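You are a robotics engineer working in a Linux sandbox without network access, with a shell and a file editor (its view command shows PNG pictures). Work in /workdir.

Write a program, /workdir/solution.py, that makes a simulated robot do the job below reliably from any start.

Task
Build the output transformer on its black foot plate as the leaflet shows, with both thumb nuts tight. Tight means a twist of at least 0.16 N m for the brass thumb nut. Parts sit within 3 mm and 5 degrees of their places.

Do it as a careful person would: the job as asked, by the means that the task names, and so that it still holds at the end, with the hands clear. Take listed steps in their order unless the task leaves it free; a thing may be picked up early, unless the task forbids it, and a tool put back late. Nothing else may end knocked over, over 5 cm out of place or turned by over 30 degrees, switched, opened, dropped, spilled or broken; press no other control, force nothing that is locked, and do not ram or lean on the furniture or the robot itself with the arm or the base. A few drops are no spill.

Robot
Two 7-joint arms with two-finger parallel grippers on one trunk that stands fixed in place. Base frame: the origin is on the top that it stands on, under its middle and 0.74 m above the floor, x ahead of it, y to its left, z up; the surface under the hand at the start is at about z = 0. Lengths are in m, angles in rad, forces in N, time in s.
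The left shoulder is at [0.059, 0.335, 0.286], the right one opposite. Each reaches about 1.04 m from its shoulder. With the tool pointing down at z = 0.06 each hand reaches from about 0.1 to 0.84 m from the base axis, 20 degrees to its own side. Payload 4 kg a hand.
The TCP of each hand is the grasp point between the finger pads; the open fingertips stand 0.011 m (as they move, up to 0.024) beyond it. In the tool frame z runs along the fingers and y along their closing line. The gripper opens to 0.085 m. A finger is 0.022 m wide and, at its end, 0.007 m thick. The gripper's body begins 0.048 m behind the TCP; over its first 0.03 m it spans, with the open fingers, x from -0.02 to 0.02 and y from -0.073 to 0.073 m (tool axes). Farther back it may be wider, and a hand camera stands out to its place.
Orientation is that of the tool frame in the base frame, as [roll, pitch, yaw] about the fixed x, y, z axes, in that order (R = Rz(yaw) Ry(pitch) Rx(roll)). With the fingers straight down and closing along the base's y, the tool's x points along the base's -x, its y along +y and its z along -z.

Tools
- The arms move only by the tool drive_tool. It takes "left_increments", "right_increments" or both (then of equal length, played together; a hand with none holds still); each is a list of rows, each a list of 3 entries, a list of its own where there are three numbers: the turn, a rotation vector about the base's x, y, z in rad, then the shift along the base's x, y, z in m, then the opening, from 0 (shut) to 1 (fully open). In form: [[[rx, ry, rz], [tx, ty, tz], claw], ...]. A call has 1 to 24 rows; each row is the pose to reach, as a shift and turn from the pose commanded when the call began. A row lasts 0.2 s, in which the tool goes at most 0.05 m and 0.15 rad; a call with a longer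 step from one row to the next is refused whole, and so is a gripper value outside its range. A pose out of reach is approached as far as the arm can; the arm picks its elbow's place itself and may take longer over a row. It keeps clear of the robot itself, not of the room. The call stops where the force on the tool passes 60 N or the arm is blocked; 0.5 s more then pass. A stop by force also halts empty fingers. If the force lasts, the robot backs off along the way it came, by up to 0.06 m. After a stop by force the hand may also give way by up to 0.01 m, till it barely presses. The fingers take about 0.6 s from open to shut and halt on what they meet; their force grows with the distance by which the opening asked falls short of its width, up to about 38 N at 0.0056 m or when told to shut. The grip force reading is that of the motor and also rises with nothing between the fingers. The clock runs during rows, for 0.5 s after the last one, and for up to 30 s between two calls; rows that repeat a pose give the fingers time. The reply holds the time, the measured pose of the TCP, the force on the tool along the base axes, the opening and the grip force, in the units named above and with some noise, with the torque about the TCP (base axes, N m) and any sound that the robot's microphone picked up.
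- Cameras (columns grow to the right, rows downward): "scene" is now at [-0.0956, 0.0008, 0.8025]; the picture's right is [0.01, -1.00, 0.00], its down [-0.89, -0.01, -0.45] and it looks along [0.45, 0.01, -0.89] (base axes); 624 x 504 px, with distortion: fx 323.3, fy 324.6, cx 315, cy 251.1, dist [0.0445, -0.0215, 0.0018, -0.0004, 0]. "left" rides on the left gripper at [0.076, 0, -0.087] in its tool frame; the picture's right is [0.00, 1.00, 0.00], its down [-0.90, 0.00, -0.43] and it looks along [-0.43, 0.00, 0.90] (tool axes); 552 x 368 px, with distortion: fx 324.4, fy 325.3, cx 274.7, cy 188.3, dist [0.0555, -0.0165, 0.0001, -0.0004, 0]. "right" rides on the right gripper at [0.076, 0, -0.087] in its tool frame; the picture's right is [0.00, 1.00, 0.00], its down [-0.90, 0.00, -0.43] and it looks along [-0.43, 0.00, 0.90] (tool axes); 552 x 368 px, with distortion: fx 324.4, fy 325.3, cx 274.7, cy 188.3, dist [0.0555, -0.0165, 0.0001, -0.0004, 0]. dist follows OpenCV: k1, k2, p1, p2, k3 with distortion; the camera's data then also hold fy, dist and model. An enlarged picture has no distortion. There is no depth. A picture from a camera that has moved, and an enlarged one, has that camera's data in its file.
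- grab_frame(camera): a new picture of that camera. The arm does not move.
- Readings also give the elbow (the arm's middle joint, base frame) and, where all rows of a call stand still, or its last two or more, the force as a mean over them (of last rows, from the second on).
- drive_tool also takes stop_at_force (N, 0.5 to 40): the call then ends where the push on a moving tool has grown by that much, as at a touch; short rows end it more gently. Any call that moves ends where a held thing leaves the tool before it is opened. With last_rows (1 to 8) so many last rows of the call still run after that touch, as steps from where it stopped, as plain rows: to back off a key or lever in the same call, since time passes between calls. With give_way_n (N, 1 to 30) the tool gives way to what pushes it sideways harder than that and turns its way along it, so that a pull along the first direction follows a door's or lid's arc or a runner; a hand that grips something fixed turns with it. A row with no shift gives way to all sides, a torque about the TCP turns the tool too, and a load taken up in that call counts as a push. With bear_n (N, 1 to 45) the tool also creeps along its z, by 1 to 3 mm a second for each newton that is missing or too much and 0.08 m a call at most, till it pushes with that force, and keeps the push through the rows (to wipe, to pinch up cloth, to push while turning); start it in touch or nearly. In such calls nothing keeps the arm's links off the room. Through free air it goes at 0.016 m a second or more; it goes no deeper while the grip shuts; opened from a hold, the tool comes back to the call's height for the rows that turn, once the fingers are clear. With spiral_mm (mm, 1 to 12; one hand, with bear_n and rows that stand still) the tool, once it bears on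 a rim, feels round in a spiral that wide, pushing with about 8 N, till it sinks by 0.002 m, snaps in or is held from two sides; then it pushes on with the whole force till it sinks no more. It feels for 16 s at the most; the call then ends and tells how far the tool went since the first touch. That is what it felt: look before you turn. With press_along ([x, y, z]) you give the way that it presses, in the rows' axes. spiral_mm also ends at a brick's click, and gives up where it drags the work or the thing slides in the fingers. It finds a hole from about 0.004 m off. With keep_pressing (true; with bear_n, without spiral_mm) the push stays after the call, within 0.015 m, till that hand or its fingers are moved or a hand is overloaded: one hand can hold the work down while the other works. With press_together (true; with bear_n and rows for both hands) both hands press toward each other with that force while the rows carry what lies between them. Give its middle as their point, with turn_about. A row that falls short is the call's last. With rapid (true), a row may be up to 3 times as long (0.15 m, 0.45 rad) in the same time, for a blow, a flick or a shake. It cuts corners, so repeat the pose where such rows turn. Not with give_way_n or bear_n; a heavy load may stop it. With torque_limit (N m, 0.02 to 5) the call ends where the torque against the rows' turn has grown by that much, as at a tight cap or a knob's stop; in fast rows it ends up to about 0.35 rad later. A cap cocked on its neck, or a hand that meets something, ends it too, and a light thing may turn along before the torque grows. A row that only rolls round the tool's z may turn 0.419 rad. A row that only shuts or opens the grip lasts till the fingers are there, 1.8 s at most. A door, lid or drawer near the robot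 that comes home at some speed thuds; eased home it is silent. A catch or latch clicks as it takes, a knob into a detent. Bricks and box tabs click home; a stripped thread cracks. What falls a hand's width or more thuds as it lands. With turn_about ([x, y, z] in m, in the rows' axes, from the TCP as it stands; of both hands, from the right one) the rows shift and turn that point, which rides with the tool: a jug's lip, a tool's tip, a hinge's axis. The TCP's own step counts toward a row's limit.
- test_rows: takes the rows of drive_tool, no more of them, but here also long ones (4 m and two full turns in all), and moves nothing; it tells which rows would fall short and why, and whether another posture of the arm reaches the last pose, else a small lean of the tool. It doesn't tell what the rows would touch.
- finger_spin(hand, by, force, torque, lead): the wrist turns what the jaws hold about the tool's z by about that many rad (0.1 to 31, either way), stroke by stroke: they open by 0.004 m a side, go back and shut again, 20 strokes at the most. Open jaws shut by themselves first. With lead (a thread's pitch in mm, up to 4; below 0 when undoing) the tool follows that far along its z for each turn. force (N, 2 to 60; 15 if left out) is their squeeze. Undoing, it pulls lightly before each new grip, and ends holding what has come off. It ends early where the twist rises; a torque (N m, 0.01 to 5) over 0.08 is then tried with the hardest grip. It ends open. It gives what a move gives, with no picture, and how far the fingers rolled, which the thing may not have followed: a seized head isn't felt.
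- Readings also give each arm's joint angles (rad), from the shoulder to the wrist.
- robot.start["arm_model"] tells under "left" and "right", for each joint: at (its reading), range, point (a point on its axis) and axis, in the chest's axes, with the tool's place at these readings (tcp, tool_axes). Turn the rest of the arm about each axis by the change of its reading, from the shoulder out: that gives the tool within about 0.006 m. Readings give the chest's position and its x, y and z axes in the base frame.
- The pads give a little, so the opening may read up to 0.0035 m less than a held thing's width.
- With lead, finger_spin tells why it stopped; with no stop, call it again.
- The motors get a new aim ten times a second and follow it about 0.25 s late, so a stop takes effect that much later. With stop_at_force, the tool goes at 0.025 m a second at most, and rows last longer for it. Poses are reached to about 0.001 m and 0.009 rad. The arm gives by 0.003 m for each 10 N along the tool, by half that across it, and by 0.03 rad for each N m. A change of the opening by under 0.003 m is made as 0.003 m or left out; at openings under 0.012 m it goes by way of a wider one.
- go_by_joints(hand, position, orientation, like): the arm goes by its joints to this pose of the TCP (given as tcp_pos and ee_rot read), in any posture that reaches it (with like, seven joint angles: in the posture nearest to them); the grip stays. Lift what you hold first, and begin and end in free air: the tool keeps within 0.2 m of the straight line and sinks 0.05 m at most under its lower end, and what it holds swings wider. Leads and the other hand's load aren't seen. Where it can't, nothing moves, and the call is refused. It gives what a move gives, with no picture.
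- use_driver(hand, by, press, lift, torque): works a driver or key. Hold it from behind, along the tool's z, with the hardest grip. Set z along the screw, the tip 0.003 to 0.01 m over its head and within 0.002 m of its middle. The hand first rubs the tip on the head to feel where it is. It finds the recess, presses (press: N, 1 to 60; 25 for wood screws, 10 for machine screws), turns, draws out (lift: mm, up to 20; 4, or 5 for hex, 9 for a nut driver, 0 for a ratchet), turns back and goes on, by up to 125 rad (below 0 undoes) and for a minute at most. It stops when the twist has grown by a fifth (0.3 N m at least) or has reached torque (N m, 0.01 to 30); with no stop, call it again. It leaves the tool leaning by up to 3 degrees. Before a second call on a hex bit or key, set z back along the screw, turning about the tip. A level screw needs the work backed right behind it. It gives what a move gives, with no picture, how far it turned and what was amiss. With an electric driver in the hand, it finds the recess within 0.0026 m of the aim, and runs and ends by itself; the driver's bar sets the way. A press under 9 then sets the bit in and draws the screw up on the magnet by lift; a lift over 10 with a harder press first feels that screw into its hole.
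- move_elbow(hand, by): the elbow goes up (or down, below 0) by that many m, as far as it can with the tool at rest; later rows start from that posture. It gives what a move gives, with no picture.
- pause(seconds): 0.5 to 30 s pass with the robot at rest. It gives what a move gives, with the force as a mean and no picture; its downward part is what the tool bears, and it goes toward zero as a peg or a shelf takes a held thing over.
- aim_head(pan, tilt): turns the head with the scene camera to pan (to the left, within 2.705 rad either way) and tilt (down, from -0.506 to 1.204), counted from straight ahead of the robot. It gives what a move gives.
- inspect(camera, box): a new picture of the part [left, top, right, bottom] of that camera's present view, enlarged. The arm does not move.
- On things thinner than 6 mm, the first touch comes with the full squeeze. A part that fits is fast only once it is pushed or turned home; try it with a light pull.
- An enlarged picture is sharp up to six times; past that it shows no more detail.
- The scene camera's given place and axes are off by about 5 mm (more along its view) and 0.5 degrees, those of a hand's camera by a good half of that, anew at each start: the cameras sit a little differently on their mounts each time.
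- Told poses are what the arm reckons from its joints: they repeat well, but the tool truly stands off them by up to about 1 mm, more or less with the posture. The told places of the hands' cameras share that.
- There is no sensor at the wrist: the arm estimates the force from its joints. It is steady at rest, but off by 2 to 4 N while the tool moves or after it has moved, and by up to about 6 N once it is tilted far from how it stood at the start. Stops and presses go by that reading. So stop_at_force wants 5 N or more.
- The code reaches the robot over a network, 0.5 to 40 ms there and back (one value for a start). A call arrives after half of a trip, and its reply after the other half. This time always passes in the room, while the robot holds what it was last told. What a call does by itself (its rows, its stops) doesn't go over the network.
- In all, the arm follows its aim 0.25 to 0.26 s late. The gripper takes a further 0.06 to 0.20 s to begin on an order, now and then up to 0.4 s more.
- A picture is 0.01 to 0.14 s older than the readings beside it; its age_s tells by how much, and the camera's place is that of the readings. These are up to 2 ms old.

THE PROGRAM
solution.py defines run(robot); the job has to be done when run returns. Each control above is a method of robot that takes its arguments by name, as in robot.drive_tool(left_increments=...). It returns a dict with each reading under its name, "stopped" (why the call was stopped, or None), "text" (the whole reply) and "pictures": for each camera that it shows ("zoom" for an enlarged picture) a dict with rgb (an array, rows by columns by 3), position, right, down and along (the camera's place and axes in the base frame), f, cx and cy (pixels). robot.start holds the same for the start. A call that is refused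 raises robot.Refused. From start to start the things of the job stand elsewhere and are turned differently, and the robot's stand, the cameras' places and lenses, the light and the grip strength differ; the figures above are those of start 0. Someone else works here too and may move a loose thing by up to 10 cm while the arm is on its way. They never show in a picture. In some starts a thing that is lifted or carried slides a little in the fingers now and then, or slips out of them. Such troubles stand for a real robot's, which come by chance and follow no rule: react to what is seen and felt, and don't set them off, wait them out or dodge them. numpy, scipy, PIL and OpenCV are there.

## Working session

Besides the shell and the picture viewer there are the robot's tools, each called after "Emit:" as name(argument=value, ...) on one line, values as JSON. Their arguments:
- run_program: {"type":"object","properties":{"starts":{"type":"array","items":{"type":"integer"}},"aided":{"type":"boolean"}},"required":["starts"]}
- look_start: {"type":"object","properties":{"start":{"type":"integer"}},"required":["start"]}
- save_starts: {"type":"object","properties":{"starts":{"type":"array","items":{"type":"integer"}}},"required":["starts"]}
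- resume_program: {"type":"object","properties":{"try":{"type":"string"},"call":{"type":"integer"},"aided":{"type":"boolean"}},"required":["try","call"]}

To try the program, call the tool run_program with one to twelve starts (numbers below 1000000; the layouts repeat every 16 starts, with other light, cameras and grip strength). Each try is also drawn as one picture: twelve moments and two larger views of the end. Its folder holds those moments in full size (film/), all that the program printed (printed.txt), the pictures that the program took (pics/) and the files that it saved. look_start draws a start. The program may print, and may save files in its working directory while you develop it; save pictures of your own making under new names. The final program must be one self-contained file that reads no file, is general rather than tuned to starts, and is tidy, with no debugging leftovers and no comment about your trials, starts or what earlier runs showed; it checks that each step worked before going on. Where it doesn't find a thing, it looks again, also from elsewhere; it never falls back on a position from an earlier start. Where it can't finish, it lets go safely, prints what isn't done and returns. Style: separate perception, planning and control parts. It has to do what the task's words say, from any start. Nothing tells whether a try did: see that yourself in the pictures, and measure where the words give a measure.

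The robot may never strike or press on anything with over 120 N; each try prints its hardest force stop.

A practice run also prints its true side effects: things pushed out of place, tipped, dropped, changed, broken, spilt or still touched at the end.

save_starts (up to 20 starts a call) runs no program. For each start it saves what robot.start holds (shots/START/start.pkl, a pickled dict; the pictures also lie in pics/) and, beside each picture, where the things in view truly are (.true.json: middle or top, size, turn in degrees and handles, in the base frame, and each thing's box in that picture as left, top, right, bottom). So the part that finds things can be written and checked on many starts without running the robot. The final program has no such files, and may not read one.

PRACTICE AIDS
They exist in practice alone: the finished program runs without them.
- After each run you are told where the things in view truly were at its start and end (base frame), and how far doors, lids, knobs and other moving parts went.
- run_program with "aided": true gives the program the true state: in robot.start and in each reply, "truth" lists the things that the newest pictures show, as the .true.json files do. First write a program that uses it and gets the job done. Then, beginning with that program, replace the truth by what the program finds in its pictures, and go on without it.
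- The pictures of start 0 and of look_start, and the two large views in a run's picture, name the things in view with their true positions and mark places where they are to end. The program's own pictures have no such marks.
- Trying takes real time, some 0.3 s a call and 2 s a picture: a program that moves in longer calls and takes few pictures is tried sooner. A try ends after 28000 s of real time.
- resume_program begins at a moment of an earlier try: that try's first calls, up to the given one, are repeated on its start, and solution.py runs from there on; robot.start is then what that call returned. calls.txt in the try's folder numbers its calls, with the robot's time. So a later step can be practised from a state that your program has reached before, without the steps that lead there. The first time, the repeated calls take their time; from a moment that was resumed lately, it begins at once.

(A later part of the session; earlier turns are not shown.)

```bash
cd /workdir && cat src/30_vision.py src/35_world.py src/40_kinematics.py
```

```text
# ======================================================================================
# Perception: fitting a model's edges to pictures
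# ======================================================================================

BINS = 8  # directions into which edges are sorted for a search


def camera_pose(picture):
    axes = np.column_stack([picture["right"], picture["down"], picture["along"]])
    return pose(picture["position"], Rotation.from_matrix(axes).as_matrix())


class View:
    """A picture without distortion, its camera, and the known things that can hide others in it."""

    def __init__(self, picture, correction=np.eye(4), blockers=()):
        rgb = np.asarray(picture["rgb"], np.float32)
        self.f, self.centre = picture["f"], np.array([picture["cx"], picture["cy"]])
        self.size = np.array(rgb.shape[1::-1])
        if picture.get("dist") is not None:
            wanted = np.array([[self.f, 0, self.centre[0]], [0, self.f, self.centre[1]], [0, 0, 1]])
            given = wanted.copy()
            given[1, 1] = picture["fy"]
            maps = cv2.initUndistortRectifyMap(given, np.array(picture["dist"]), None, wanted,
                                               tuple(self.size.tolist()), cv2.CV_32FC1)
            rgb = cv2.remap(rgb, *maps, cv2.INTER_CUBIC, borderMode=cv2.BORDER_REPLICATE)
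        self.rgb = rgb
        self.gain = 150 / max(np.percentile(rgb[::4, ::4].mean(axis=2), 75), 40)
        self.told = camera_pose(picture)
        self.camera = self.told @ correction
        self.blockers, self.slop = list(blockers), 0.2 * MM
        self.cache = {}

    @property
    def eye(self):
        return self.camera[:3, 3]

    def relative_to(self, T):
        """The same picture, with all places reckoned in the frame T."""
        view, back = copy.copy(self), inverse(T)
        view.camera, view.blockers = back @ self.camera, [(shape, back @ P) for shape, P in self.blockers]
        return view

    def project(self, points):
        c = (np.asarray(points) - self.eye) @ self.camera[:3, :3]
        return c[..., :2] / np.maximum(c[..., 2:], 0.01) * self.f + self.centre

    def depth(self, points):
        return np.maximum((np.asarray(points) - self.eye) @ self.camera[:3, 2], 0.01)

    def scale(self, point):
        """Pixels per metre at that point."""
        return self.f / float(self.depth(point))

    def on_plane(self, pixels, z):
        pixels = np.asarray(pixels, float)
        rays = np.concatenate([(pixels - self.centre) / self.f, np.ones_like(pixels[..., :1])], axis=-1)
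        rays = rays @ self.camera[:3, :3].T
        toward = math.copysign(1, z - self.eye[2])
        return self.eye + rays * abs(z - self.eye[2]) / np.maximum(toward * rays[..., 2:], 0.05)

    def frames(self, pixels, margin=2):
        return ((pixels >= margin) & (pixels <= self.size - 1 - margin)).all(axis=-1)

    def blocked(self, points):
        hidden = np.zeros(len(points), bool)
        rays = points - self.eye
        for shape, T in self.blockers:
            share = np.clip(rays @ (T[:3, 3] - self.eye) / (rays * rays).sum(axis=1), 0, 1)
            near = ~hidden & (np.linalg.norm(self.eye + share[:, None] * rays - T[:3, 3], axis=1) < shape.reach)
            if near.any():
                back = inverse(T)
                hidden[near] = shape.hides(apply(back, points[near]), apply(back, self.eye))
        return hidden

    def smoothed(self, sigma):
        level = max(0, round(2 * math.log2(sigma / 0.8)))
        if level not in self.cache:
            self.cache[level] = cv2.GaussianBlur(self.rgb * np.float32(self.gain), (0, 0), 0.8 * 2 ** (level / 2))
        return self.cache[level]

    def colours(self, points):
        pixels = self.project(points)
        pixels = np.round(pixels[self.frames(pixels)]).astype(int)
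        return self.smoothed(0.8)[pixels[:, 1], pixels[:, 0]]

    def edge_maps(self, cell):
        """For cells of about that many pixels: how well an edge of each direction is borne out."""
        key = ("edges", max(0, round(3 * math.log2(cell))))
        if key not in self.cache:
            size = np.maximum(np.round(self.size / 2 ** (key[1] / 3)).astype(int), 8)
            small = cv2.resize(self.smoothed(0.8), tuple(size.tolist()), interpolation=cv2.INTER_AREA)
            gx, gy = (cv2.Sobel(small, cv2.CV_32F, *order) / 8 for order in ((1, 0), (0, 1)))
            c, s = (gx * gx - gy * gy).sum(axis=2), 2 * (gx * gy).sum(axis=2)
            energy = np.hypot(c, s) + 1e-6
            strength = energy / (energy + max(20.0, 12 * np.median(energy)))
            maps = []
            for k in range(BINS):
                agree = (1 + (c * math.cos(2 * math.pi * k / BINS) + s * math.sin(2 * math.pi * k / BINS)) / energy) / 2
                maps.append(cv2.GaussianBlur((strength * agree ** 6).astype(np.float32), (0, 0), 0.9))
            maps = np.array(maps)
            self.cache[key] = maps - 0.5 * maps.mean(axis=0), size / self.size
        return self.cache[key]


def outline(view, shape, T, use_blockers=True):
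    """The edge points of a shape that a view shows: in the base frame, as pixels, and their normals."""
    points, tangents = shape.edges_seen_from(apply(inverse(T), view.eye))
    points, tangents = apply(T, points), tangents @ T[:3, :3].T
    pixels = view.project(points)
    along = view.project(points + 0.1 * MM * tangents) - pixels
    keep = np.linalg.norm(along, axis=1) > 0.25 * 0.1 * MM * view.f / view.depth(points)
    if use_blockers:
        keep &= view.frames(pixels, 3)
        keep[keep] = ~view.blocked(points[keep])
    along = unit(along[keep])
    return points[keep], pixels[keep], np.column_stack([-along[:, 1], along[:, 0]])


def nearest_edges(view, pixels, normals, reach):
    """How far along each normal (pixels) the likeliest edge of the picture lies; nan where there is none."""
    spacing = max(0.5, reach / 10)
    image = view.smoothed(max(0.8, spacing))
    count = math.ceil(reach / spacing)
    steps = np.arange(-count - 2, count + 3) * spacing
    along = np.column_stack([normals[:, 1], -normals[:, 0]]) * max(1.5, 2 * spacing)
    lines = []
    for side in (-1, 0, 1):
        at = (pixels[:, None] + side * along[:, None] + steps[:, None] * normals[:, None]).astype(np.float32)
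        lines.append(cv2.remap(image, at[..., 0], at[..., 1], cv2.INTER_CUBIC, borderMode=cv2.BORDER_REPLICATE))
    profile = sum(lines) / 3
    slope = np.linalg.norm(profile[:, 2:] - profile[:, :-2], axis=2)
    across = np.linalg.norm(lines[2] - lines[0], axis=2)[:, 2:-2] * spacing / max(1.5, 2 * spacing)
    before, here, after = slope[:, :-2], slope[:, 1:-1], slope[:, 2:]
    floor = 3.0 * max(1.0, math.sqrt(spacing / 0.5))
    peaks = (here >= before) & (here > after) & (here > floor) & (here > 2 * across)
    merit = peaks * here / (here + 4 * floor) * np.exp(-(steps[2:-2] / reach) ** 2)
    rows, best = np.arange(len(pixels)), merit.argmax(axis=1)
    a, b, c = before[rows, best], here[rows, best], after[rows, best]
    offsets = steps[2:-2][best] + 0.5 * spacing * (a - c) / np.minimum(a - 2 * b + c, -1e-6)
    return np.where(merit[rows, best] > 0, offsets, np.nan)


def claimed_by_another(pixels, normals, offsets, gap):
    """Which of the edges found lie nearer to another edge of the model than to their own."""
    found = pixels + np.nan_to_num(offsets)[:, None] * normals
    along = np.column_stack([normals[:, 1], -normals[:, 0]])
    off = np.abs(found @ normals.T - (pixels * normals).sum(axis=1))
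    beside = np.abs(found @ along.T - (pixels * along).sum(axis=1)) < gap
    rival = beside & (np.abs(normals @ normals.T) > 0.95) & (off < 0.7 * np.abs(offsets)[:, None] - 0.3)
    return rival.any(axis=1)


class Fit:
    """A pose that was found, the share of the model's edges that bear it out, and how sure it is."""

    def __init__(self, T, quality, count, information):
        self.T, self.quality, self.count, self.information = T, quality, count, information


def spread(shift, lift, tip, spin):
    """Standard deviations of a pose: level shift, height, tilt and heading."""
    return np.array([shift, shift, lift, tip, tip, spin])


def refine(shape, T, views, sigma, reach=2.5 * MM, finest=0.4 * MM):
    """Draw the shape's edges on to those of the pictures, near the pose T. Each camera may be a little off."""
    expected, slips = T, np.zeros((len(views), 3))
    rounds = max(2, math.ceil(math.log(reach / finest) / math.log(1.45)))
    weights = np.diag(np.r_[sigma, np.repeat([view.slop for view in views], 3)] ** -2.0)
    for now in list(np.geomspace(reach, finest, rounds)) + [finest]:
        terms = [edge_terms(view, shape, shifted(T, slip), now) for view, slip in zip(views, slips)]
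        J, errors, limits, noise = [np.concatenate(column) for column in zip(*terms)]
        owners = np.repeat(np.eye(len(views)), [len(term[0]) for term in terms], axis=0)
        J = np.hstack([J, (owners[:, :, None] * J[:, None, :3]).reshape(len(J), slips.size)])
        found = np.isfinite(errors)
        J, errors, limits, noise = J[found], errors[found], limits[found], noise[found]
        pull, step = weights @ np.r_[difference(expected, T), -slips.ravel()], np.zeros(len(weights))
        for _ in range(4):
            trust = np.maximum(1 - ((errors - J @ step) / limits) ** 2, 0) ** 2
            weighted = J.T * trust / noise ** 2
            information = weighted @ J
            step = np.linalg.solve(information + weights, weighted @ errors + pull)
        T, slips = nudged(T, step[:6]), slips + step[6:].reshape(-1, 3)
    borne_out = int((np.abs(errors - J @ step) < 0.6 * limits).sum())
    return Fit(T, borne_out / max(len(found), 1), borne_out, information[:6, :6])


def edge_terms(view, shape, T, reach):
    """For each edge point in view: its motion with the pose, its error, the error's limit and its noise (m)."""
    points, pixels, normals = outline(view, shape, T)
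    if not len(points):
        return np.zeros((0, 6)), np.zeros(0), np.zeros(0), np.zeros(0)
    scale = view.f / view.depth(points)
    typical = float(np.median(scale))
    limit = max(reach * typical, 1.3)
    offsets = nearest_edges(view, pixels, normals, limit)
    offsets[claimed_by_another(pixels, normals, offsets, 0.55 * shape.step * typical)] = np.nan
    slant = (normals * (pixels - view.centre)).sum(axis=1) / view.f
    motion = np.column_stack([normals, -slant]) @ view.camera[:3, :3].T
    J = np.hstack([motion, np.cross(points - T[:3, 3], motion)])
    noise = math.hypot(0.2 / typical, 0.04 * MM) * math.sqrt(max(len(points), 20) / 10)
    return J, offsets / scale, limit / scale, np.full(len(points), noise)


def search(view, shape, guesses, reach, cell, keep=4):
    """Slide each guessed pose over the picture, level and up to `reach` far; the best few, with scores."""
    if not len(guesses):
        return []
    maps, shrink = view.edge_maps(cell * view.scale(guesses[0][:3, 3]))
    radius = math.ceil(reach * view.scale(guesses[0][:3, 3]) * shrink[0])
    maps = np.pad(maps, ((0, 0), (2 * radius, 2 * radius), (2 * radius, 2 * radius)))
    windows = np.lib.stride_tricks.sliding_window_view(maps, (2 * radius + 1,) * 2, axis=(1, 2))
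    found = []
    for T in guesses:
        _, pixels, normals = outline(view, shape, T, use_blockers=False)
        thin = slice(None, None, max(1, len(pixels) // 110))
        cells = np.round((pixels[thin] + 0.5) * shrink - 0.5).astype(int) + radius
        bins = np.round(np.arctan2(normals[thin, 1], normals[thin, 0]) / math.pi * BINS).astype(int) % BINS
        inside = ((cells >= 0) & (cells < windows.shape[2:0:-1])).all(axis=1)
        if inside.sum() < 8:
            continue
        scores = windows[bins[inside], cells[inside, 1], cells[inside, 0]].sum(axis=0)
        scores /= math.sqrt(inside.sum() * len(inside))
        row, column = np.unravel_index(scores.argmax(), scores.shape)
        pixel = view.project(T[:3, 3]) + (np.array([column, row]) - radius) / shrink
        found.append((float(scores[row, column]), pose(view.on_plane(pixel, T[2, 3]), T[:3, :3])))
    return sorted(found, key=lambda item: -item[0])[:keep]


def locate(shape, guesses, views, sigma, reach, cell=1.0 * MM, keep=4, finest=0.4 * MM):
    """The best fit that a search from these guesses in the first view leads to, or None."""
    fits = [refine(shape, T, views, sigma, 2.5 * cell, finest) for _, T in search(views[0], shape, guesses, reach, cell, keep)]
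    return max(fits, key=lambda fit: fit.quality, default=None)


def calibrate(sightings):
    """A hand camera's true place on its mount, from fits of the foot plate seen from several sides."""
    slop = np.diag(spread(0.25 * MM, 0.25 * MM, 0.001, 0.001) ** 2)
    whiten = [np.linalg.cholesky(np.linalg.inv(np.linalg.inv(fit.information + np.eye(6)) + slop)).T
              for _, fit in sightings]
    level = pose(sightings[0][1].T[:3, 3] * [1, 1, 0], rot(EZ * heading(sightings[0][1].T)))

    def misfit(x):
        correction, foot = pose(x[:3], rot(x[3:6])), nudged(level, x[6:])
        errors = [w @ difference(view.told @ correction @ inverse(view.camera) @ fit.T, foot)
                  for w, (view, fit) in zip(whiten, sightings)]
        return np.concatenate(errors + [x[:6] / spread(4 * MM, 7 * MM, 0.008, 0.008),
                                        x[6:] / spread(1, 0.7 * MM, 0.001, 1)])

    x = least_squares(misfit, np.zeros(12), x_scale=MM, loss="soft_l1", f_scale=2).x
    return pose(x[:3], rot(x[3:6])), nudged(level, x[6:])


# ======================================================================================
# Perception: where the parts are
# ======================================================================================

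class Thing:
    """Something with a place, and the room to be left round it."""

    def __init__(self, shape, T, margin=0.0):
        self.shape, self.T, self.margin = shape, T, margin


class Part(Thing):
    def __init__(self, kind, T):
        super().__init__(kind.shape, T, 1.5 * MM)
        self.kind = kind


class World:
    """What has been seen of the bench."""

    def __init__(self):
        self.board = self.foot = None
        self.surfaces = [Thing(TABLE, pose())]
        self.furniture = [Thing(MAST, pose(), 0.015)]
        self.stands, self.loose, self.built = [], [], []

    def things(self, besides=None):
        everything = self.surfaces + self.furniture + self.stands + self.built + self.loose
        return [thing for thing in everything if thing is not besides]

    def blockers(self, besides=None):
        return [(thing.shape, thing.T) for thing in self.built + self.loose if thing is not besides]

    def past_board(self, point):
        """How far a point lies beyond the board's rim (negative on the board), and the way outward there."""
        local = apply(inverse(self.board.T), point)
        beyond = np.abs(local[:2]) - BOARD.high[:2]
        axis = int(beyond.argmax())
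        return float(beyond[axis]), self.board.T[:3, axis] * math.copysign(1, local[axis])

    def floor(self, point):
        """The height of the level surface under a point."""
        tops = [s.shape.high[2] for s in self.stands if s.shape.solids[0].side_distance(apply(inverse(s.T), point)) < 0]
        return max(tops, default=BOARD_TOP * MM if self.past_board(point)[0] < 0 else 0.0)


def resting_poses(kind, point, world, rests, spin_step=0.14):
    """Ways in which a part with its middle over that point can lie: level, or aslant on the board's rim."""
    beyond, outward = world.past_board(point)
    poses = []
    for rest in rests:
        spins = [0.0] if kind.turned and rest is UPRIGHT else np.arange(0, math.pi, spin_step)
        if not any(np.allclose(rot(EZ * math.pi) @ rest, rest @ S[:3, :3], atol=1e-6) for S in kind.symmetries):
            spins = np.arange(0, 2 * math.pi, spin_step)
        for spin in spins:
            R = rot(EZ * spin) @ rest
            height, reach = kind.height(R), float((kind.shape.skin @ R.T @ outward).max())
            floors = {world.floor(point)} | ({0.0, BOARD_TOP * MM} if abs(beyond) < reach else set())
            poses += [pose([*point[:2], floor + height], R) for floor in floors]
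            if -0.01 < beyond < reach + 0.01:
                for run in (1.8 * reach, 1.2 * reach):
                    slanted = rot(np.cross(EZ, outward) * math.asin(min(BOARD_TOP * MM / run, 0.8))) @ R
                    poses.append(pose([*point[:2], kind.height(slanted)], slanted))
    return poses


def levelled(kind, fit, views, world):
    """The fit again with the part lying level, if the pictures allow that."""
    up = fit.T[2, :3]
    axis = np.eye(3)[np.abs(up).argmax()]
    if kind.turned and not axis[2]:
        axis = unit(up * [1, 1, 0])
    R = swing(fit.T[:3, :3] @ axis * np.sign(axis @ up), EZ) @ fit.T[:3, :3]
    if angle_between(R[2], up) > 0.05 + 1.5 * MM / kind.shape.reach:
        return fit
    height = world.floor(fit.T[:3, 3]) + kind.height(R)
    lift = 0.7 * MM if abs(height - fit.T[2, 3]) < 4 * MM else 6 * MM
    level = pose(views[-1].on_plane(views[-1].project(fit.T[:3, 3]), height) if lift < MM else fit.T[:3, 3], R)
    again = refine(kind.shape, level, views, spread(5 * MM, lift, 0.003, 0.1), 1.5 * MM)
    return again if again.quality > fit.quality - 0.06 else fit


LOOSE = spread(0.01, 0.006, 0.15, 0.2)
SURE, LIKELY = 0.7, 0.5


def follow(kind, T, views, world, reach=0.015):
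    """Find a part near where it was last seen; the newest picture comes first. None if it isn't there."""
    best = locate(kind.shape, [nudged(T, np.r_[0, 0, 0, EZ * a]) for a in (0, -0.1, 0.1)], views, LOOSE, reach, keep=2)
    if best is None or best.quality < SURE:
        guesses = resting_poses(kind, T[:3, 3], world, [rest for rest, _ in kind.rests])
        other = locate(kind.shape, guesses, views, LOOSE, reach, keep=6)
        best = max(filter(None, (best, other)), key=lambda fit: fit.quality, default=None)
    if best is None or best.quality < LIKELY:
        return None
    best = levelled(kind, best, views, world)
    best.T = kind.nearest(best.T, T)
    return best


HELD = np.array([4 * MM, 1.2 * MM, 2 * MM, 0.015, 0.1, 0.015])


def find_in_hand(kind, expected, views):
    """Find a held part in pictures reckoned in the tool's frame. It may have slid or swung between the pads."""
    best = refine(kind.shape, expected, views, HELD, 2.0 * MM)
    if best.quality < SURE:
        pivot = pose(EZ * (fingertip(kind.size[1]) - 4 * MM))
        guesses = [shifted(pivot @ turn(EY * a) @ inverse(pivot) @ expected, EZ * z * MM)
                   for a in np.radians(np.arange(-32, 33, 4)) for z in (-3, 0, 3, 6, 10)]
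        other = locate(kind.shape, guesses, views, HELD, 0.012, keep=6)
        best = other if other is not None and other.quality > best.quality else best
    return best


# ======================================================================================
# Planning
# ======================================================================================

class Chain:
    """One arm's kinematics. Postures keep the elbow straight up, away from walls and leaflets."""

    def __init__(self, model, chest):
        self.home = np.array(model["at"])
        self.low, self.high = np.array(model["range"]).T
        self.points = apply(chest, model["point"])
        self.axes = unit(np.array(model["axis"]) @ chest[:3, :3].T)
        self.tool = chest @ pose(model["tcp"], Rotation.from_matrix(np.array(model["tool_axes"]).T).as_matrix())
        self.shoulder = self.points[1]
        self.upper_arm = norm(self.points[3] - self.points[1])
        self.forearm = norm(self.points[5] - self.points[3])
        self.hand = norm(self.tool[:3, 3] - self.points[5])

    def forward(self, q):
        """The tool's pose, and a point and the axis of each joint."""
        turns = Rotation.from_rotvec(self.axes * (q - self.home)[:, None]).as_matrix()
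        R, p = np.eye(3), np.zeros(3)
        points, axes = np.empty((7, 3)), np.empty((7, 3))
        for i in range(7):
            points[i], axes[i] = R @ self.points[i] + p, R @ self.axes[i]
            R = R @ turns[i]
            p = points[i] - R @ self.points[i]
        return pose(p, R) @ self.tool, points, axes

    def solve(self, tool, seed=None):
        """Joint angles for a pose of the tool, or None where it is out of reach."""
        q = self.first_guess(tool) if seed is None else np.array(seed)
        if q is None:
            return None
        free = [0, 1, 3, 4, 5, 6]
        for _ in range(25):
            reached, points, axes = self.forward(q)
            error = difference(tool, reached) * [1, 1, 1, 0.3, 0.3, 0.3]
            if norm(error) < 2e-4:
                if seed is None:
                    q = (q + math.pi) % (2 * math.pi) - math.pi
                return q if self.slack(q) > 0 else None
            J = np.hstack([np.cross(axes, reached[:3, 3] - points), 0.3 * axes])[free].T
            step = np.linalg.solve(J.T @ J + 1e-5 * np.eye(6), J.T @ error)
            q[free] += step * min(1.0, 0.5 / np.abs(step).max())
        return None

    def first_guess(self, tool):
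        wrist = tool[:3, 3] - self.hand * tool[:3, 2] - self.shoulder
        a, b, c = self.upper_arm, self.forearm, norm(wrist)
        if not 0.2 < c < a + b:
            return None
        bend = math.acos((c * c - a * a - b * b) / (2 * a * b))
        lean = angle_between(wrist, EZ) - math.acos((a * a + c * c - b * b) / (2 * a * c))
        q = np.array([math.atan2(wrist[1], wrist[0]) * self.axes[0, 2], lean, 0, bend, 0, math.pi - lean - bend, 0])
        reached, _, axes = self.forward(q)
        x = swing(tool[:3, 2], reached[:3, 2]) @ tool[:3, 0]
        q[6] = math.atan2(np.cross(reached[:3, 0], x) @ axes[6], reached[:3, 0] @ x)
        return q

    def slack(self, q):
        """How far the posture is from the nearest joint limit or from a stretched elbow."""
        margins = np.minimum(q - self.low, self.high - q) - [0.05, 0.05, 0.05, 0.03, 0.05, 0.05, 0.1]
        return float(min(margins.min(), q[3] - 0.3))
```

```bash
cd /workdir && cat src/45_planner.py src/50_arm.py
```

```text
TRAVEL_HEIGHT = 0.142  # of the lowest point of hand and load: over the studs and their nuts
READY = 0.06           # how far behind a grip the hand stops to look
FINGER_ROOM, PALM_ROOM, LINK_RADIUS = 1.0 * MM, 5 * MM, 0.055
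RELEASE = 6 * MM       # how much wider than a part the jaws open to let go of it
STEEPEST = 1.1


def tool_down(yaw, lean=0.0):
    return rot(EZ * yaw) @ np.diag([-1.0, 1.0, -1.0]) @ rot(EY * lean)


def backed_off(tool, distance):
    return shifted(tool, -distance * tool[:3, 2])


def aloft(tool, opening, load=None):
    """The tool's pose raised, if need be, to the height at which it travels."""
    shapes = [(fingers(opening), tool), (PALM, tool)] + ([(load.shape, tool @ load.T)] if load else [])
    lowest = min(apply(T, shape.skin)[:, 2].min() for shape, T in shapes)
    return shifted(tool, EZ * max(0.0, TRAVEL_HEIGHT - lowest))


class Grip:
    """A way to take a part: the arm, its tool's pose, the part's width there and how far the jaws open."""

    def __init__(self, arm, tool, width, opening, cost):
        self.arm, self.tool, self.width, self.opening, self.cost = arm, tool, width, opening, cost


class Placing:
    """A way to put a held part down: its pose there, and how far above that the fingers must let go."""

    def __init__(self, T, drop, cost):
        self.T, self.drop, self.cost = T, drop, cost


class Planner:
    """Chooses grips, places and routes that are within reach and clear of everything known."""

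    def __init__(self, world, arms):
        self.world, self.arms = world, arms
        self.bases = [Thing(ARM_BASE, pose(arm.chain.shoulder * [1, 1, 0]), 0.015) for arm in arms]

    def hand_clear(self, tool, opening, besides=None, load=None, extra=0.0):
        shapes = [(fingers(opening), tool, FINGER_ROOM), (PALM, tool, PALM_ROOM)]
        if load:
            shapes.append((load.shape, tool @ load.T, FINGER_ROOM))
        return not any(collide(shape, T, thing.shape, thing.T,
                               room + thing.margin + (0 if thing in self.world.surfaces else extra))
                       for thing in self.world.things(besides) + self.bases for shape, T, room in shapes)

    def links_clear(self, arm, joints):
        _, points, _ = arm.chain.forward(joints)
        shares = np.linspace(0, 1, 9)[:, None]
        links = np.vstack([points[1] + shares[3:] * (points[3] - points[1]), points[3] + shares * (points[5] - points[3])])
        other = self.arms[1 - self.arms.index(arm)]
        if np.linalg.norm(links[:, None] - other.parked_points, axis=2).min() < LINK_RADIUS + 0.1:
            return False
        return not any(thing.shape.touches(apply(inverse(thing.T), links), LINK_RADIUS + thing.margin)
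                       for thing in self.world.furniture)

    def posture(self, arm, *tools):
        """Joint angles for the first pose, if the arm can pass through all of them; else None."""
        first = joints = arm.chain.solve(tools[0])
        for tool in tools[1:]:
            joints = None if joints is None else arm.chain.solve(tool, joints)
        if joints is None or not (self.links_clear(arm, first) and self.links_clear(arm, joints)):
            return None
        return first

    def effort(self, arm, start, joints):
        """A cost for a long way and for a posture near the arm's limits."""
        return 0.08 * np.abs(joints - start).max() + 2 * max(0.0, 0.25 - arm.chain.slack(joints))

    def line_clear(self, start, end, opening, besides=None, load=None):
        count = math.ceil(norm(end[:3, 3] - start[:3, 3]) / 0.015)
        return all(self.hand_clear(shifted(start, (end[:3, 3] - start[:3, 3]) * (i + 1) / count), opening, besides, load)
                   for i in range(count))

    def plan(self, part, goals, lean, shunned=()):
        """The best grip from which the part can be put at one of the goals, or None."""
        best = None
        for cost, R, width in sorted(self.orientations(part, goals, lean), key=lambda item: item[0]):
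            if best and cost + 0.15 >= best.cost:
                break
            for arm in self.arms:
                if any(g.arm is arm and norm(rotvec(g.tool[:3, :3].T @ R)) < 0.2 for g in shunned):
                    continue
                for grip, joints in itertools.islice(self.grips(arm, part, R, width), 3):
                    grip.cost += cost
                    if best and grip.cost >= best.cost:
                        break
                    placing = self.placing(arm, joints, part, inverse(grip.tool) @ part.T, width, goals, lean, 6)
                    if placing:
                        grip.cost += placing.cost
                        best = grip if best is None or grip.cost < best.cost else best
                        break
        return best

    @staticmethod
    def orientations(part, goals, lean):
        """The tool's orientations with the pads flat on the part, each with a cost for leaning and the width."""
        kind, R = part.kind, part.T[:3, :3]
        downs = np.unique(np.round([-(goal @ S)[2, :3] for goal in goals for S in kind.symmetries], 3), axis=0)
        if kind.turned:
            across = np.cross(EZ, R[:, 2]) if abs(R[2, 2]) < 0.995 else np.cross(EX, R[:, 2])
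            closings = [(rot(R[:, 2] * a) @ unit(across), kind.size[1]) for a in np.radians(np.arange(0, 360, 15))]
        else:
            closings = [(s * R @ axis, kind.size @ axis) for axis in kind.closings for s in SIDES]
        for y, width in closings:
            square = R[:, 2] if abs(R[:, 2] @ y) < 0.5 else R[:, 1]
            for angle in np.radians(np.arange(0, 360, 7.5)):
                z = rot(y * angle) @ square
                taking, giving = angle_between(z, -EZ), math.acos(np.clip((downs @ (R.T @ z)).max(), -1, 1))
                if taking < STEEPEST and giving < lean:
                    yield 1.5 * taking ** 2 + 1.5 * giving ** 2 + 2 * giving, np.column_stack([np.cross(y, z), y, z]), width

    def grips(self, arm, part, R, width):
        """Grips in that orientation that are clear and within reach, the deepest and most central first."""
        kind = part.kind
        middle = pose(part.T[:3, 3] - R[:, 2] * (fingertip(width) - kind.depths[0]), R)
        ready = backed_off(middle, READY)
        joints = self.posture(arm, aloft(ready, FULL_OPENING), ready, middle)
        if joints is None or not self.hand_clear(ready, width, part):
            return
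        options = [(0.2 * k + abs(x) * 50 + c, depth, x, min(width + gap, FULL_OPENING), extra)
                   for k, depth in enumerate(kind.depths) for x in np.array([0, -4, 4, -8, 8]) * MM
                   for gap, extra, c in ((12 * MM, 5 * MM, 0), (10 * MM, 0, 0.4), (5 * MM, 0, 1.0))]
        for cost, depth, x, opening, extra in sorted(options):
            tool = shifted(middle, R[:, 2] * (depth - kind.depths[0]) + R[:, 0] * x)
            if not (self.hand_clear(tool, width, part) and self.hand_clear(tool, opening, part, extra=extra)):
                continue
            ready = backed_off(tool, READY)
            if (self.line_clear(tool, ready, opening, part) and self.line_clear(ready, aloft(ready, opening), opening, part)
                    and self.line_clear(tool, aloft(tool, width), width, part)):
                yield Grip(arm, tool, width, opening, cost + self.effort(arm, arm.joints, joints)), joints

    def placing(self, arm, joints, part, hold, width, goals, lean, most_drop=9):
        """The best way to put a part, held like that, at one of the goals; or None."""
        options = []
        for T in (goal @ S for goal in goals for S in part.kind.symmetries):
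            tool = T @ inverse(hold)
            guess = arm.chain.first_guess(tool) if tilt_of(tool) < lean else None
            if guess is not None:
                options.append((self.effort(arm, joints, guess) + 3 * tilt_of(tool) ** 2, T, tool))
        for cost, T, tool in sorted(options, key=lambda item: item[0])[:24]:
            high = aloft(tool, width, Thing(part.shape, hold))
            reached = self.posture(arm, high, tool)
            if reached is None or arm.chain.slack(reached) < 0.08:
                continue
            for drop in np.arange(most_drop + 1) * MM:
                low = shifted(tool, EZ * drop)
                if self.hand_clear(low, width, part) and self.hand_clear(low, width + RELEASE, part):
                    if self.line_clear(low, high, width + RELEASE, part):
                        return Placing(T, drop, cost + 30 * drop)
                    break
        return None

    def resting_places(self, part):
        """Poses on free, level spots in front of both arms, in which the part lies nearer to upright."""
        kind, world = part.kind, self.world
        spots = []
        for spot in grid(np.arange(0.15, 0.5, 0.02), np.arange(-0.2, 0.21, 0.02), [0.0]):
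            spot[2] = world.floor(spot)
            rooms = [thing.shape.distance(apply(inverse(thing.T), spot + EZ * z)) - thing.margin
                     for thing in world.things(part) if thing not in world.surfaces for z in (0.01, 0.06)]
            room = min(min(rooms), abs(world.past_board(spot)[0]) + 0.02) - kind.shape.reach
            if room > 0.022:
                spots.append((min(room, 0.06) - 0.1 * norm(spot[:2] - [0.3, 0]), spot))
        chosen = []
        for _, spot in sorted(spots, key=lambda item: -item[0]):
            if len(chosen) < 3 and all(norm(spot - other) > 0.07 for other in chosen):
                chosen.append(spot)
        wanted = max(0, kind.turns_left(part.T) - 1)
        spins = [0.0] if kind.turned else np.arange(0, 2 * math.pi, math.pi / 4)
        return [pose(spot + EZ * kind.height(rest), rot(EZ * spin) @ rest)
                for spot in chosen for rest, turns in kind.rests if turns == wanted for spin in spins]

    def route(self, arm, tool):
        """Postures that take the arm to a pose without touching anything, the last being the goal; or None."""
        start, goal = arm.joints, arm.chain.solve(tool)
        if goal is None:
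            return None
        for rise, pull in ((0, 0), (0.04, 0), (0.04, 0.08), (0.1, 0.04), (0.18, 0.06), (0.26, 0.1)):
            for vias in ([(start + goal) / 2], [start, goal]) if rise else ([],):
                path = [start] + [self.raised(arm, q, rise, pull) for q in vias] + [goal]
                if all(q is not None for q in path) and all(self.sweep_clear(arm, a, b) for a, b in zip(path, path[1:])):
                    return path[1:]
        return None

    @staticmethod
    def raised(arm, joints, rise, pull):
        tool = arm.chain.forward(joints)[0]
        inward = (arm.chain.shoulder - tool[:3, 3]) * [1, 1, 0]
        return arm.chain.solve(shifted(tool, EZ * rise + unit(inward) * np.clip(norm(inward) - 0.3, 0, pull)), joints)

    def sweep_clear(self, arm, start, end):
        length = np.abs(end - start) @ [0.6, 0.6, 0.4, 0.5, 0.3, 0.3, 0.1]
        for share in np.linspace(0, 1, math.ceil(length / 0.02) + 1)[1:-1]:
            joints = start + share * (end - start)
            extra = min(0.012, 0.15 * length * min(share, 1 - share) - 0.004)
            if not (self.links_clear(arm, joints)
                    and self.hand_clear(arm.chain.forward(joints)[0], arm.opening, load=arm.load, extra=extra)):
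                return False
        return True

    def vantage(self, arm, point, distance, yaws, lean=0.0):
        """The handiest clear pose from which the arm's camera sees a point from that far; or None."""
        options = []
        for yaw in yaws:
            R = tool_down(yaw, lean)
            sight = arm.mount[:3, 3] + distance * unit([-0.35, 0, 1])
            tool = aloft(pose(point - R @ sight, R), arm.opening)
            joints = self.posture(arm, tool)
            if joints is not None and self.hand_clear(tool, arm.opening, extra=0.015):
                options.append((self.effort(arm, arm.joints, joints), tool))
        return min(options, key=lambda item: item[0])[1] if options else None


# ======================================================================================
# Control: the robot's arms and cameras
# ======================================================================================

ROW_TIME, MOST_ROWS = 0.2, 24


class Setback(Exception):
    """Something went wrong that another attempt may put right."""


class Link:
    """The robot and its latest readings."""

    def __init__(self, robot):
        self.robot, self.readings = robot, robot.start

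    def call(self, name, **arguments):
        try:
            reply = getattr(self.robot, name)(**arguments)
        except self.robot.Refused as refusal:
            raise Setback(f"{name} was refused: {refusal}") from refusal
        if "left_tcp_pos" in reply:
            self.readings = reply
        return reply

    def enlarge(self, camera, wide, points, margin):
        """A picture of that part of a camera's wide view which holds the points."""
        pixels = wide.project(points)
        middle = (pixels.min(axis=0) + pixels.max(axis=0)) / 2
        extent = np.ptp(pixels, axis=0) + 2 * margin * wide.scale(points.mean(axis=0))
        half = np.clip((extent / wide.size).max(), 1 / 6, 1) * wide.size / 2
        middle = np.clip(middle, half, wide.size - half)
        box = np.round(np.r_[middle - half, middle + half]).astype(int).tolist()
        return self.call("inspect", camera=camera, box=box)["pictures"]["zoom"]


class Arm:
    """One arm with its hand and camera."""

    def __init__(self, link, side):
        self.link, self.side = link, side
        start = link.robot.start
        self.chain = Chain(start["arm_model"][side], pose(start["chest position"], np.array(start["chest axes"]).T))
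        self.wide = View(start["pictures"][side])
        self.mount = inverse(self.tool) @ self.wide.camera
        self.correction = np.eye(4)
        self.claw, self.load, self.parked = 1.0, None, False
        self.parking = np.array([0.1 * self.chain.axes[0, 2], -0.2, 0, 1.45, 0, 1.2, 0])
        tool, points, _ = self.chain.forward(self.parking)
        self.parked_points = np.vstack([np.linspace(a, b, 6) for a, b in
                                        itertools.pairwise([points[1], points[3], points[5], tool[:3, 3]])])

    def reading(self, name):
        return self.link.readings[f"{self.side}_{name}"]

    @property
    def tool(self):
        return pose(self.reading("tcp_pos"), Rotation.from_euler("xyz", self.reading("ee_rot")).as_matrix())

    @property
    def joints(self):
        return np.array(self.reading("joint angles"))

    @property
    def opening(self):
        return self.reading("grip_width")

    def drive(self, steps, **options):
        """Play steps (shift and turn from where the call begins); returns why it stopped, if it did."""
        rows = [[step[3:].tolist(), step[:3].tolist(), self.claw] for step in steps]
        self.parked = False
        return self.link.call("drive_tool", **{f"{self.side}_increments": rows}, **options)["stopped"]

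    def glide(self, target, speed=0.16, **options):
        """Go in a straight line, easing in and out; returns why it stopped short, if it did."""
        step = difference(target, self.tool)
        count = max(1, math.ceil(max(norm(step[:3]) / speed, norm(step[3:]) / 0.4) / ROW_TIME))
        paces = np.ones(count) if options or count < 3 else np.r_[0.5, np.ones(count - 1), 0.5]
        shares, count = np.r_[0, np.cumsum(paces)] / paces.sum(), len(paces)
        for first in range(0, count, MOST_ROWS):
            stopped = self.drive([step * (s - shares[first]) for s in shares[first + 1:first + 1 + MOST_ROWS]], **options)
            if stopped:
                return stopped
        return None

    def move(self, target, speed=0.16):
        """Glide through free air."""
        stopped = self.glide(target, speed)
        if stopped or norm(difference(target, self.tool)[:3]) > 4 * MM:
            raise Setback(f"the {self.side} arm stopped short: {stopped}")

    def swing_to(self, joints, tool=None):
        """Go by the joints, in stages where the arm swings far round its base."""
        start = self.joints
        count = max(1, math.ceil(abs(joints[0] - start[0]) / 1.1))
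        self.parked = False
        for i in range(1, count + 1):
            like = start + (joints - start) * i / count
            T = tool if i == count and tool is not None else self.chain.forward(like)[0]
            stopped = self.link.call("go_by_joints", hand=self.side, position=T[:3, 3].tolist(), like=like.tolist(),
                                     orientation=Rotation.from_matrix(T[:3, :3]).as_euler("xyz").tolist())["stopped"]
            if stopped:
                raise Setback(f"the {self.side} arm stopped short: {stopped}")

    def set_jaws(self, opening):
        self.claw = min(1.0, opening / FULL_OPENING)
        self.drive([np.zeros(6)])

    def look(self, points, margin, blockers=()):
        """An enlarged view of the points, with the hand and its load among what may hide them."""
        tool = self.tool
        self.wide.camera = tool @ self.mount @ self.correction
        picture = self.link.enlarge(self.side, self.wide, np.atleast_2d(points), margin)
        return View(picture, self.correction, [*blockers, (fingers(self.opening), tool)])
```

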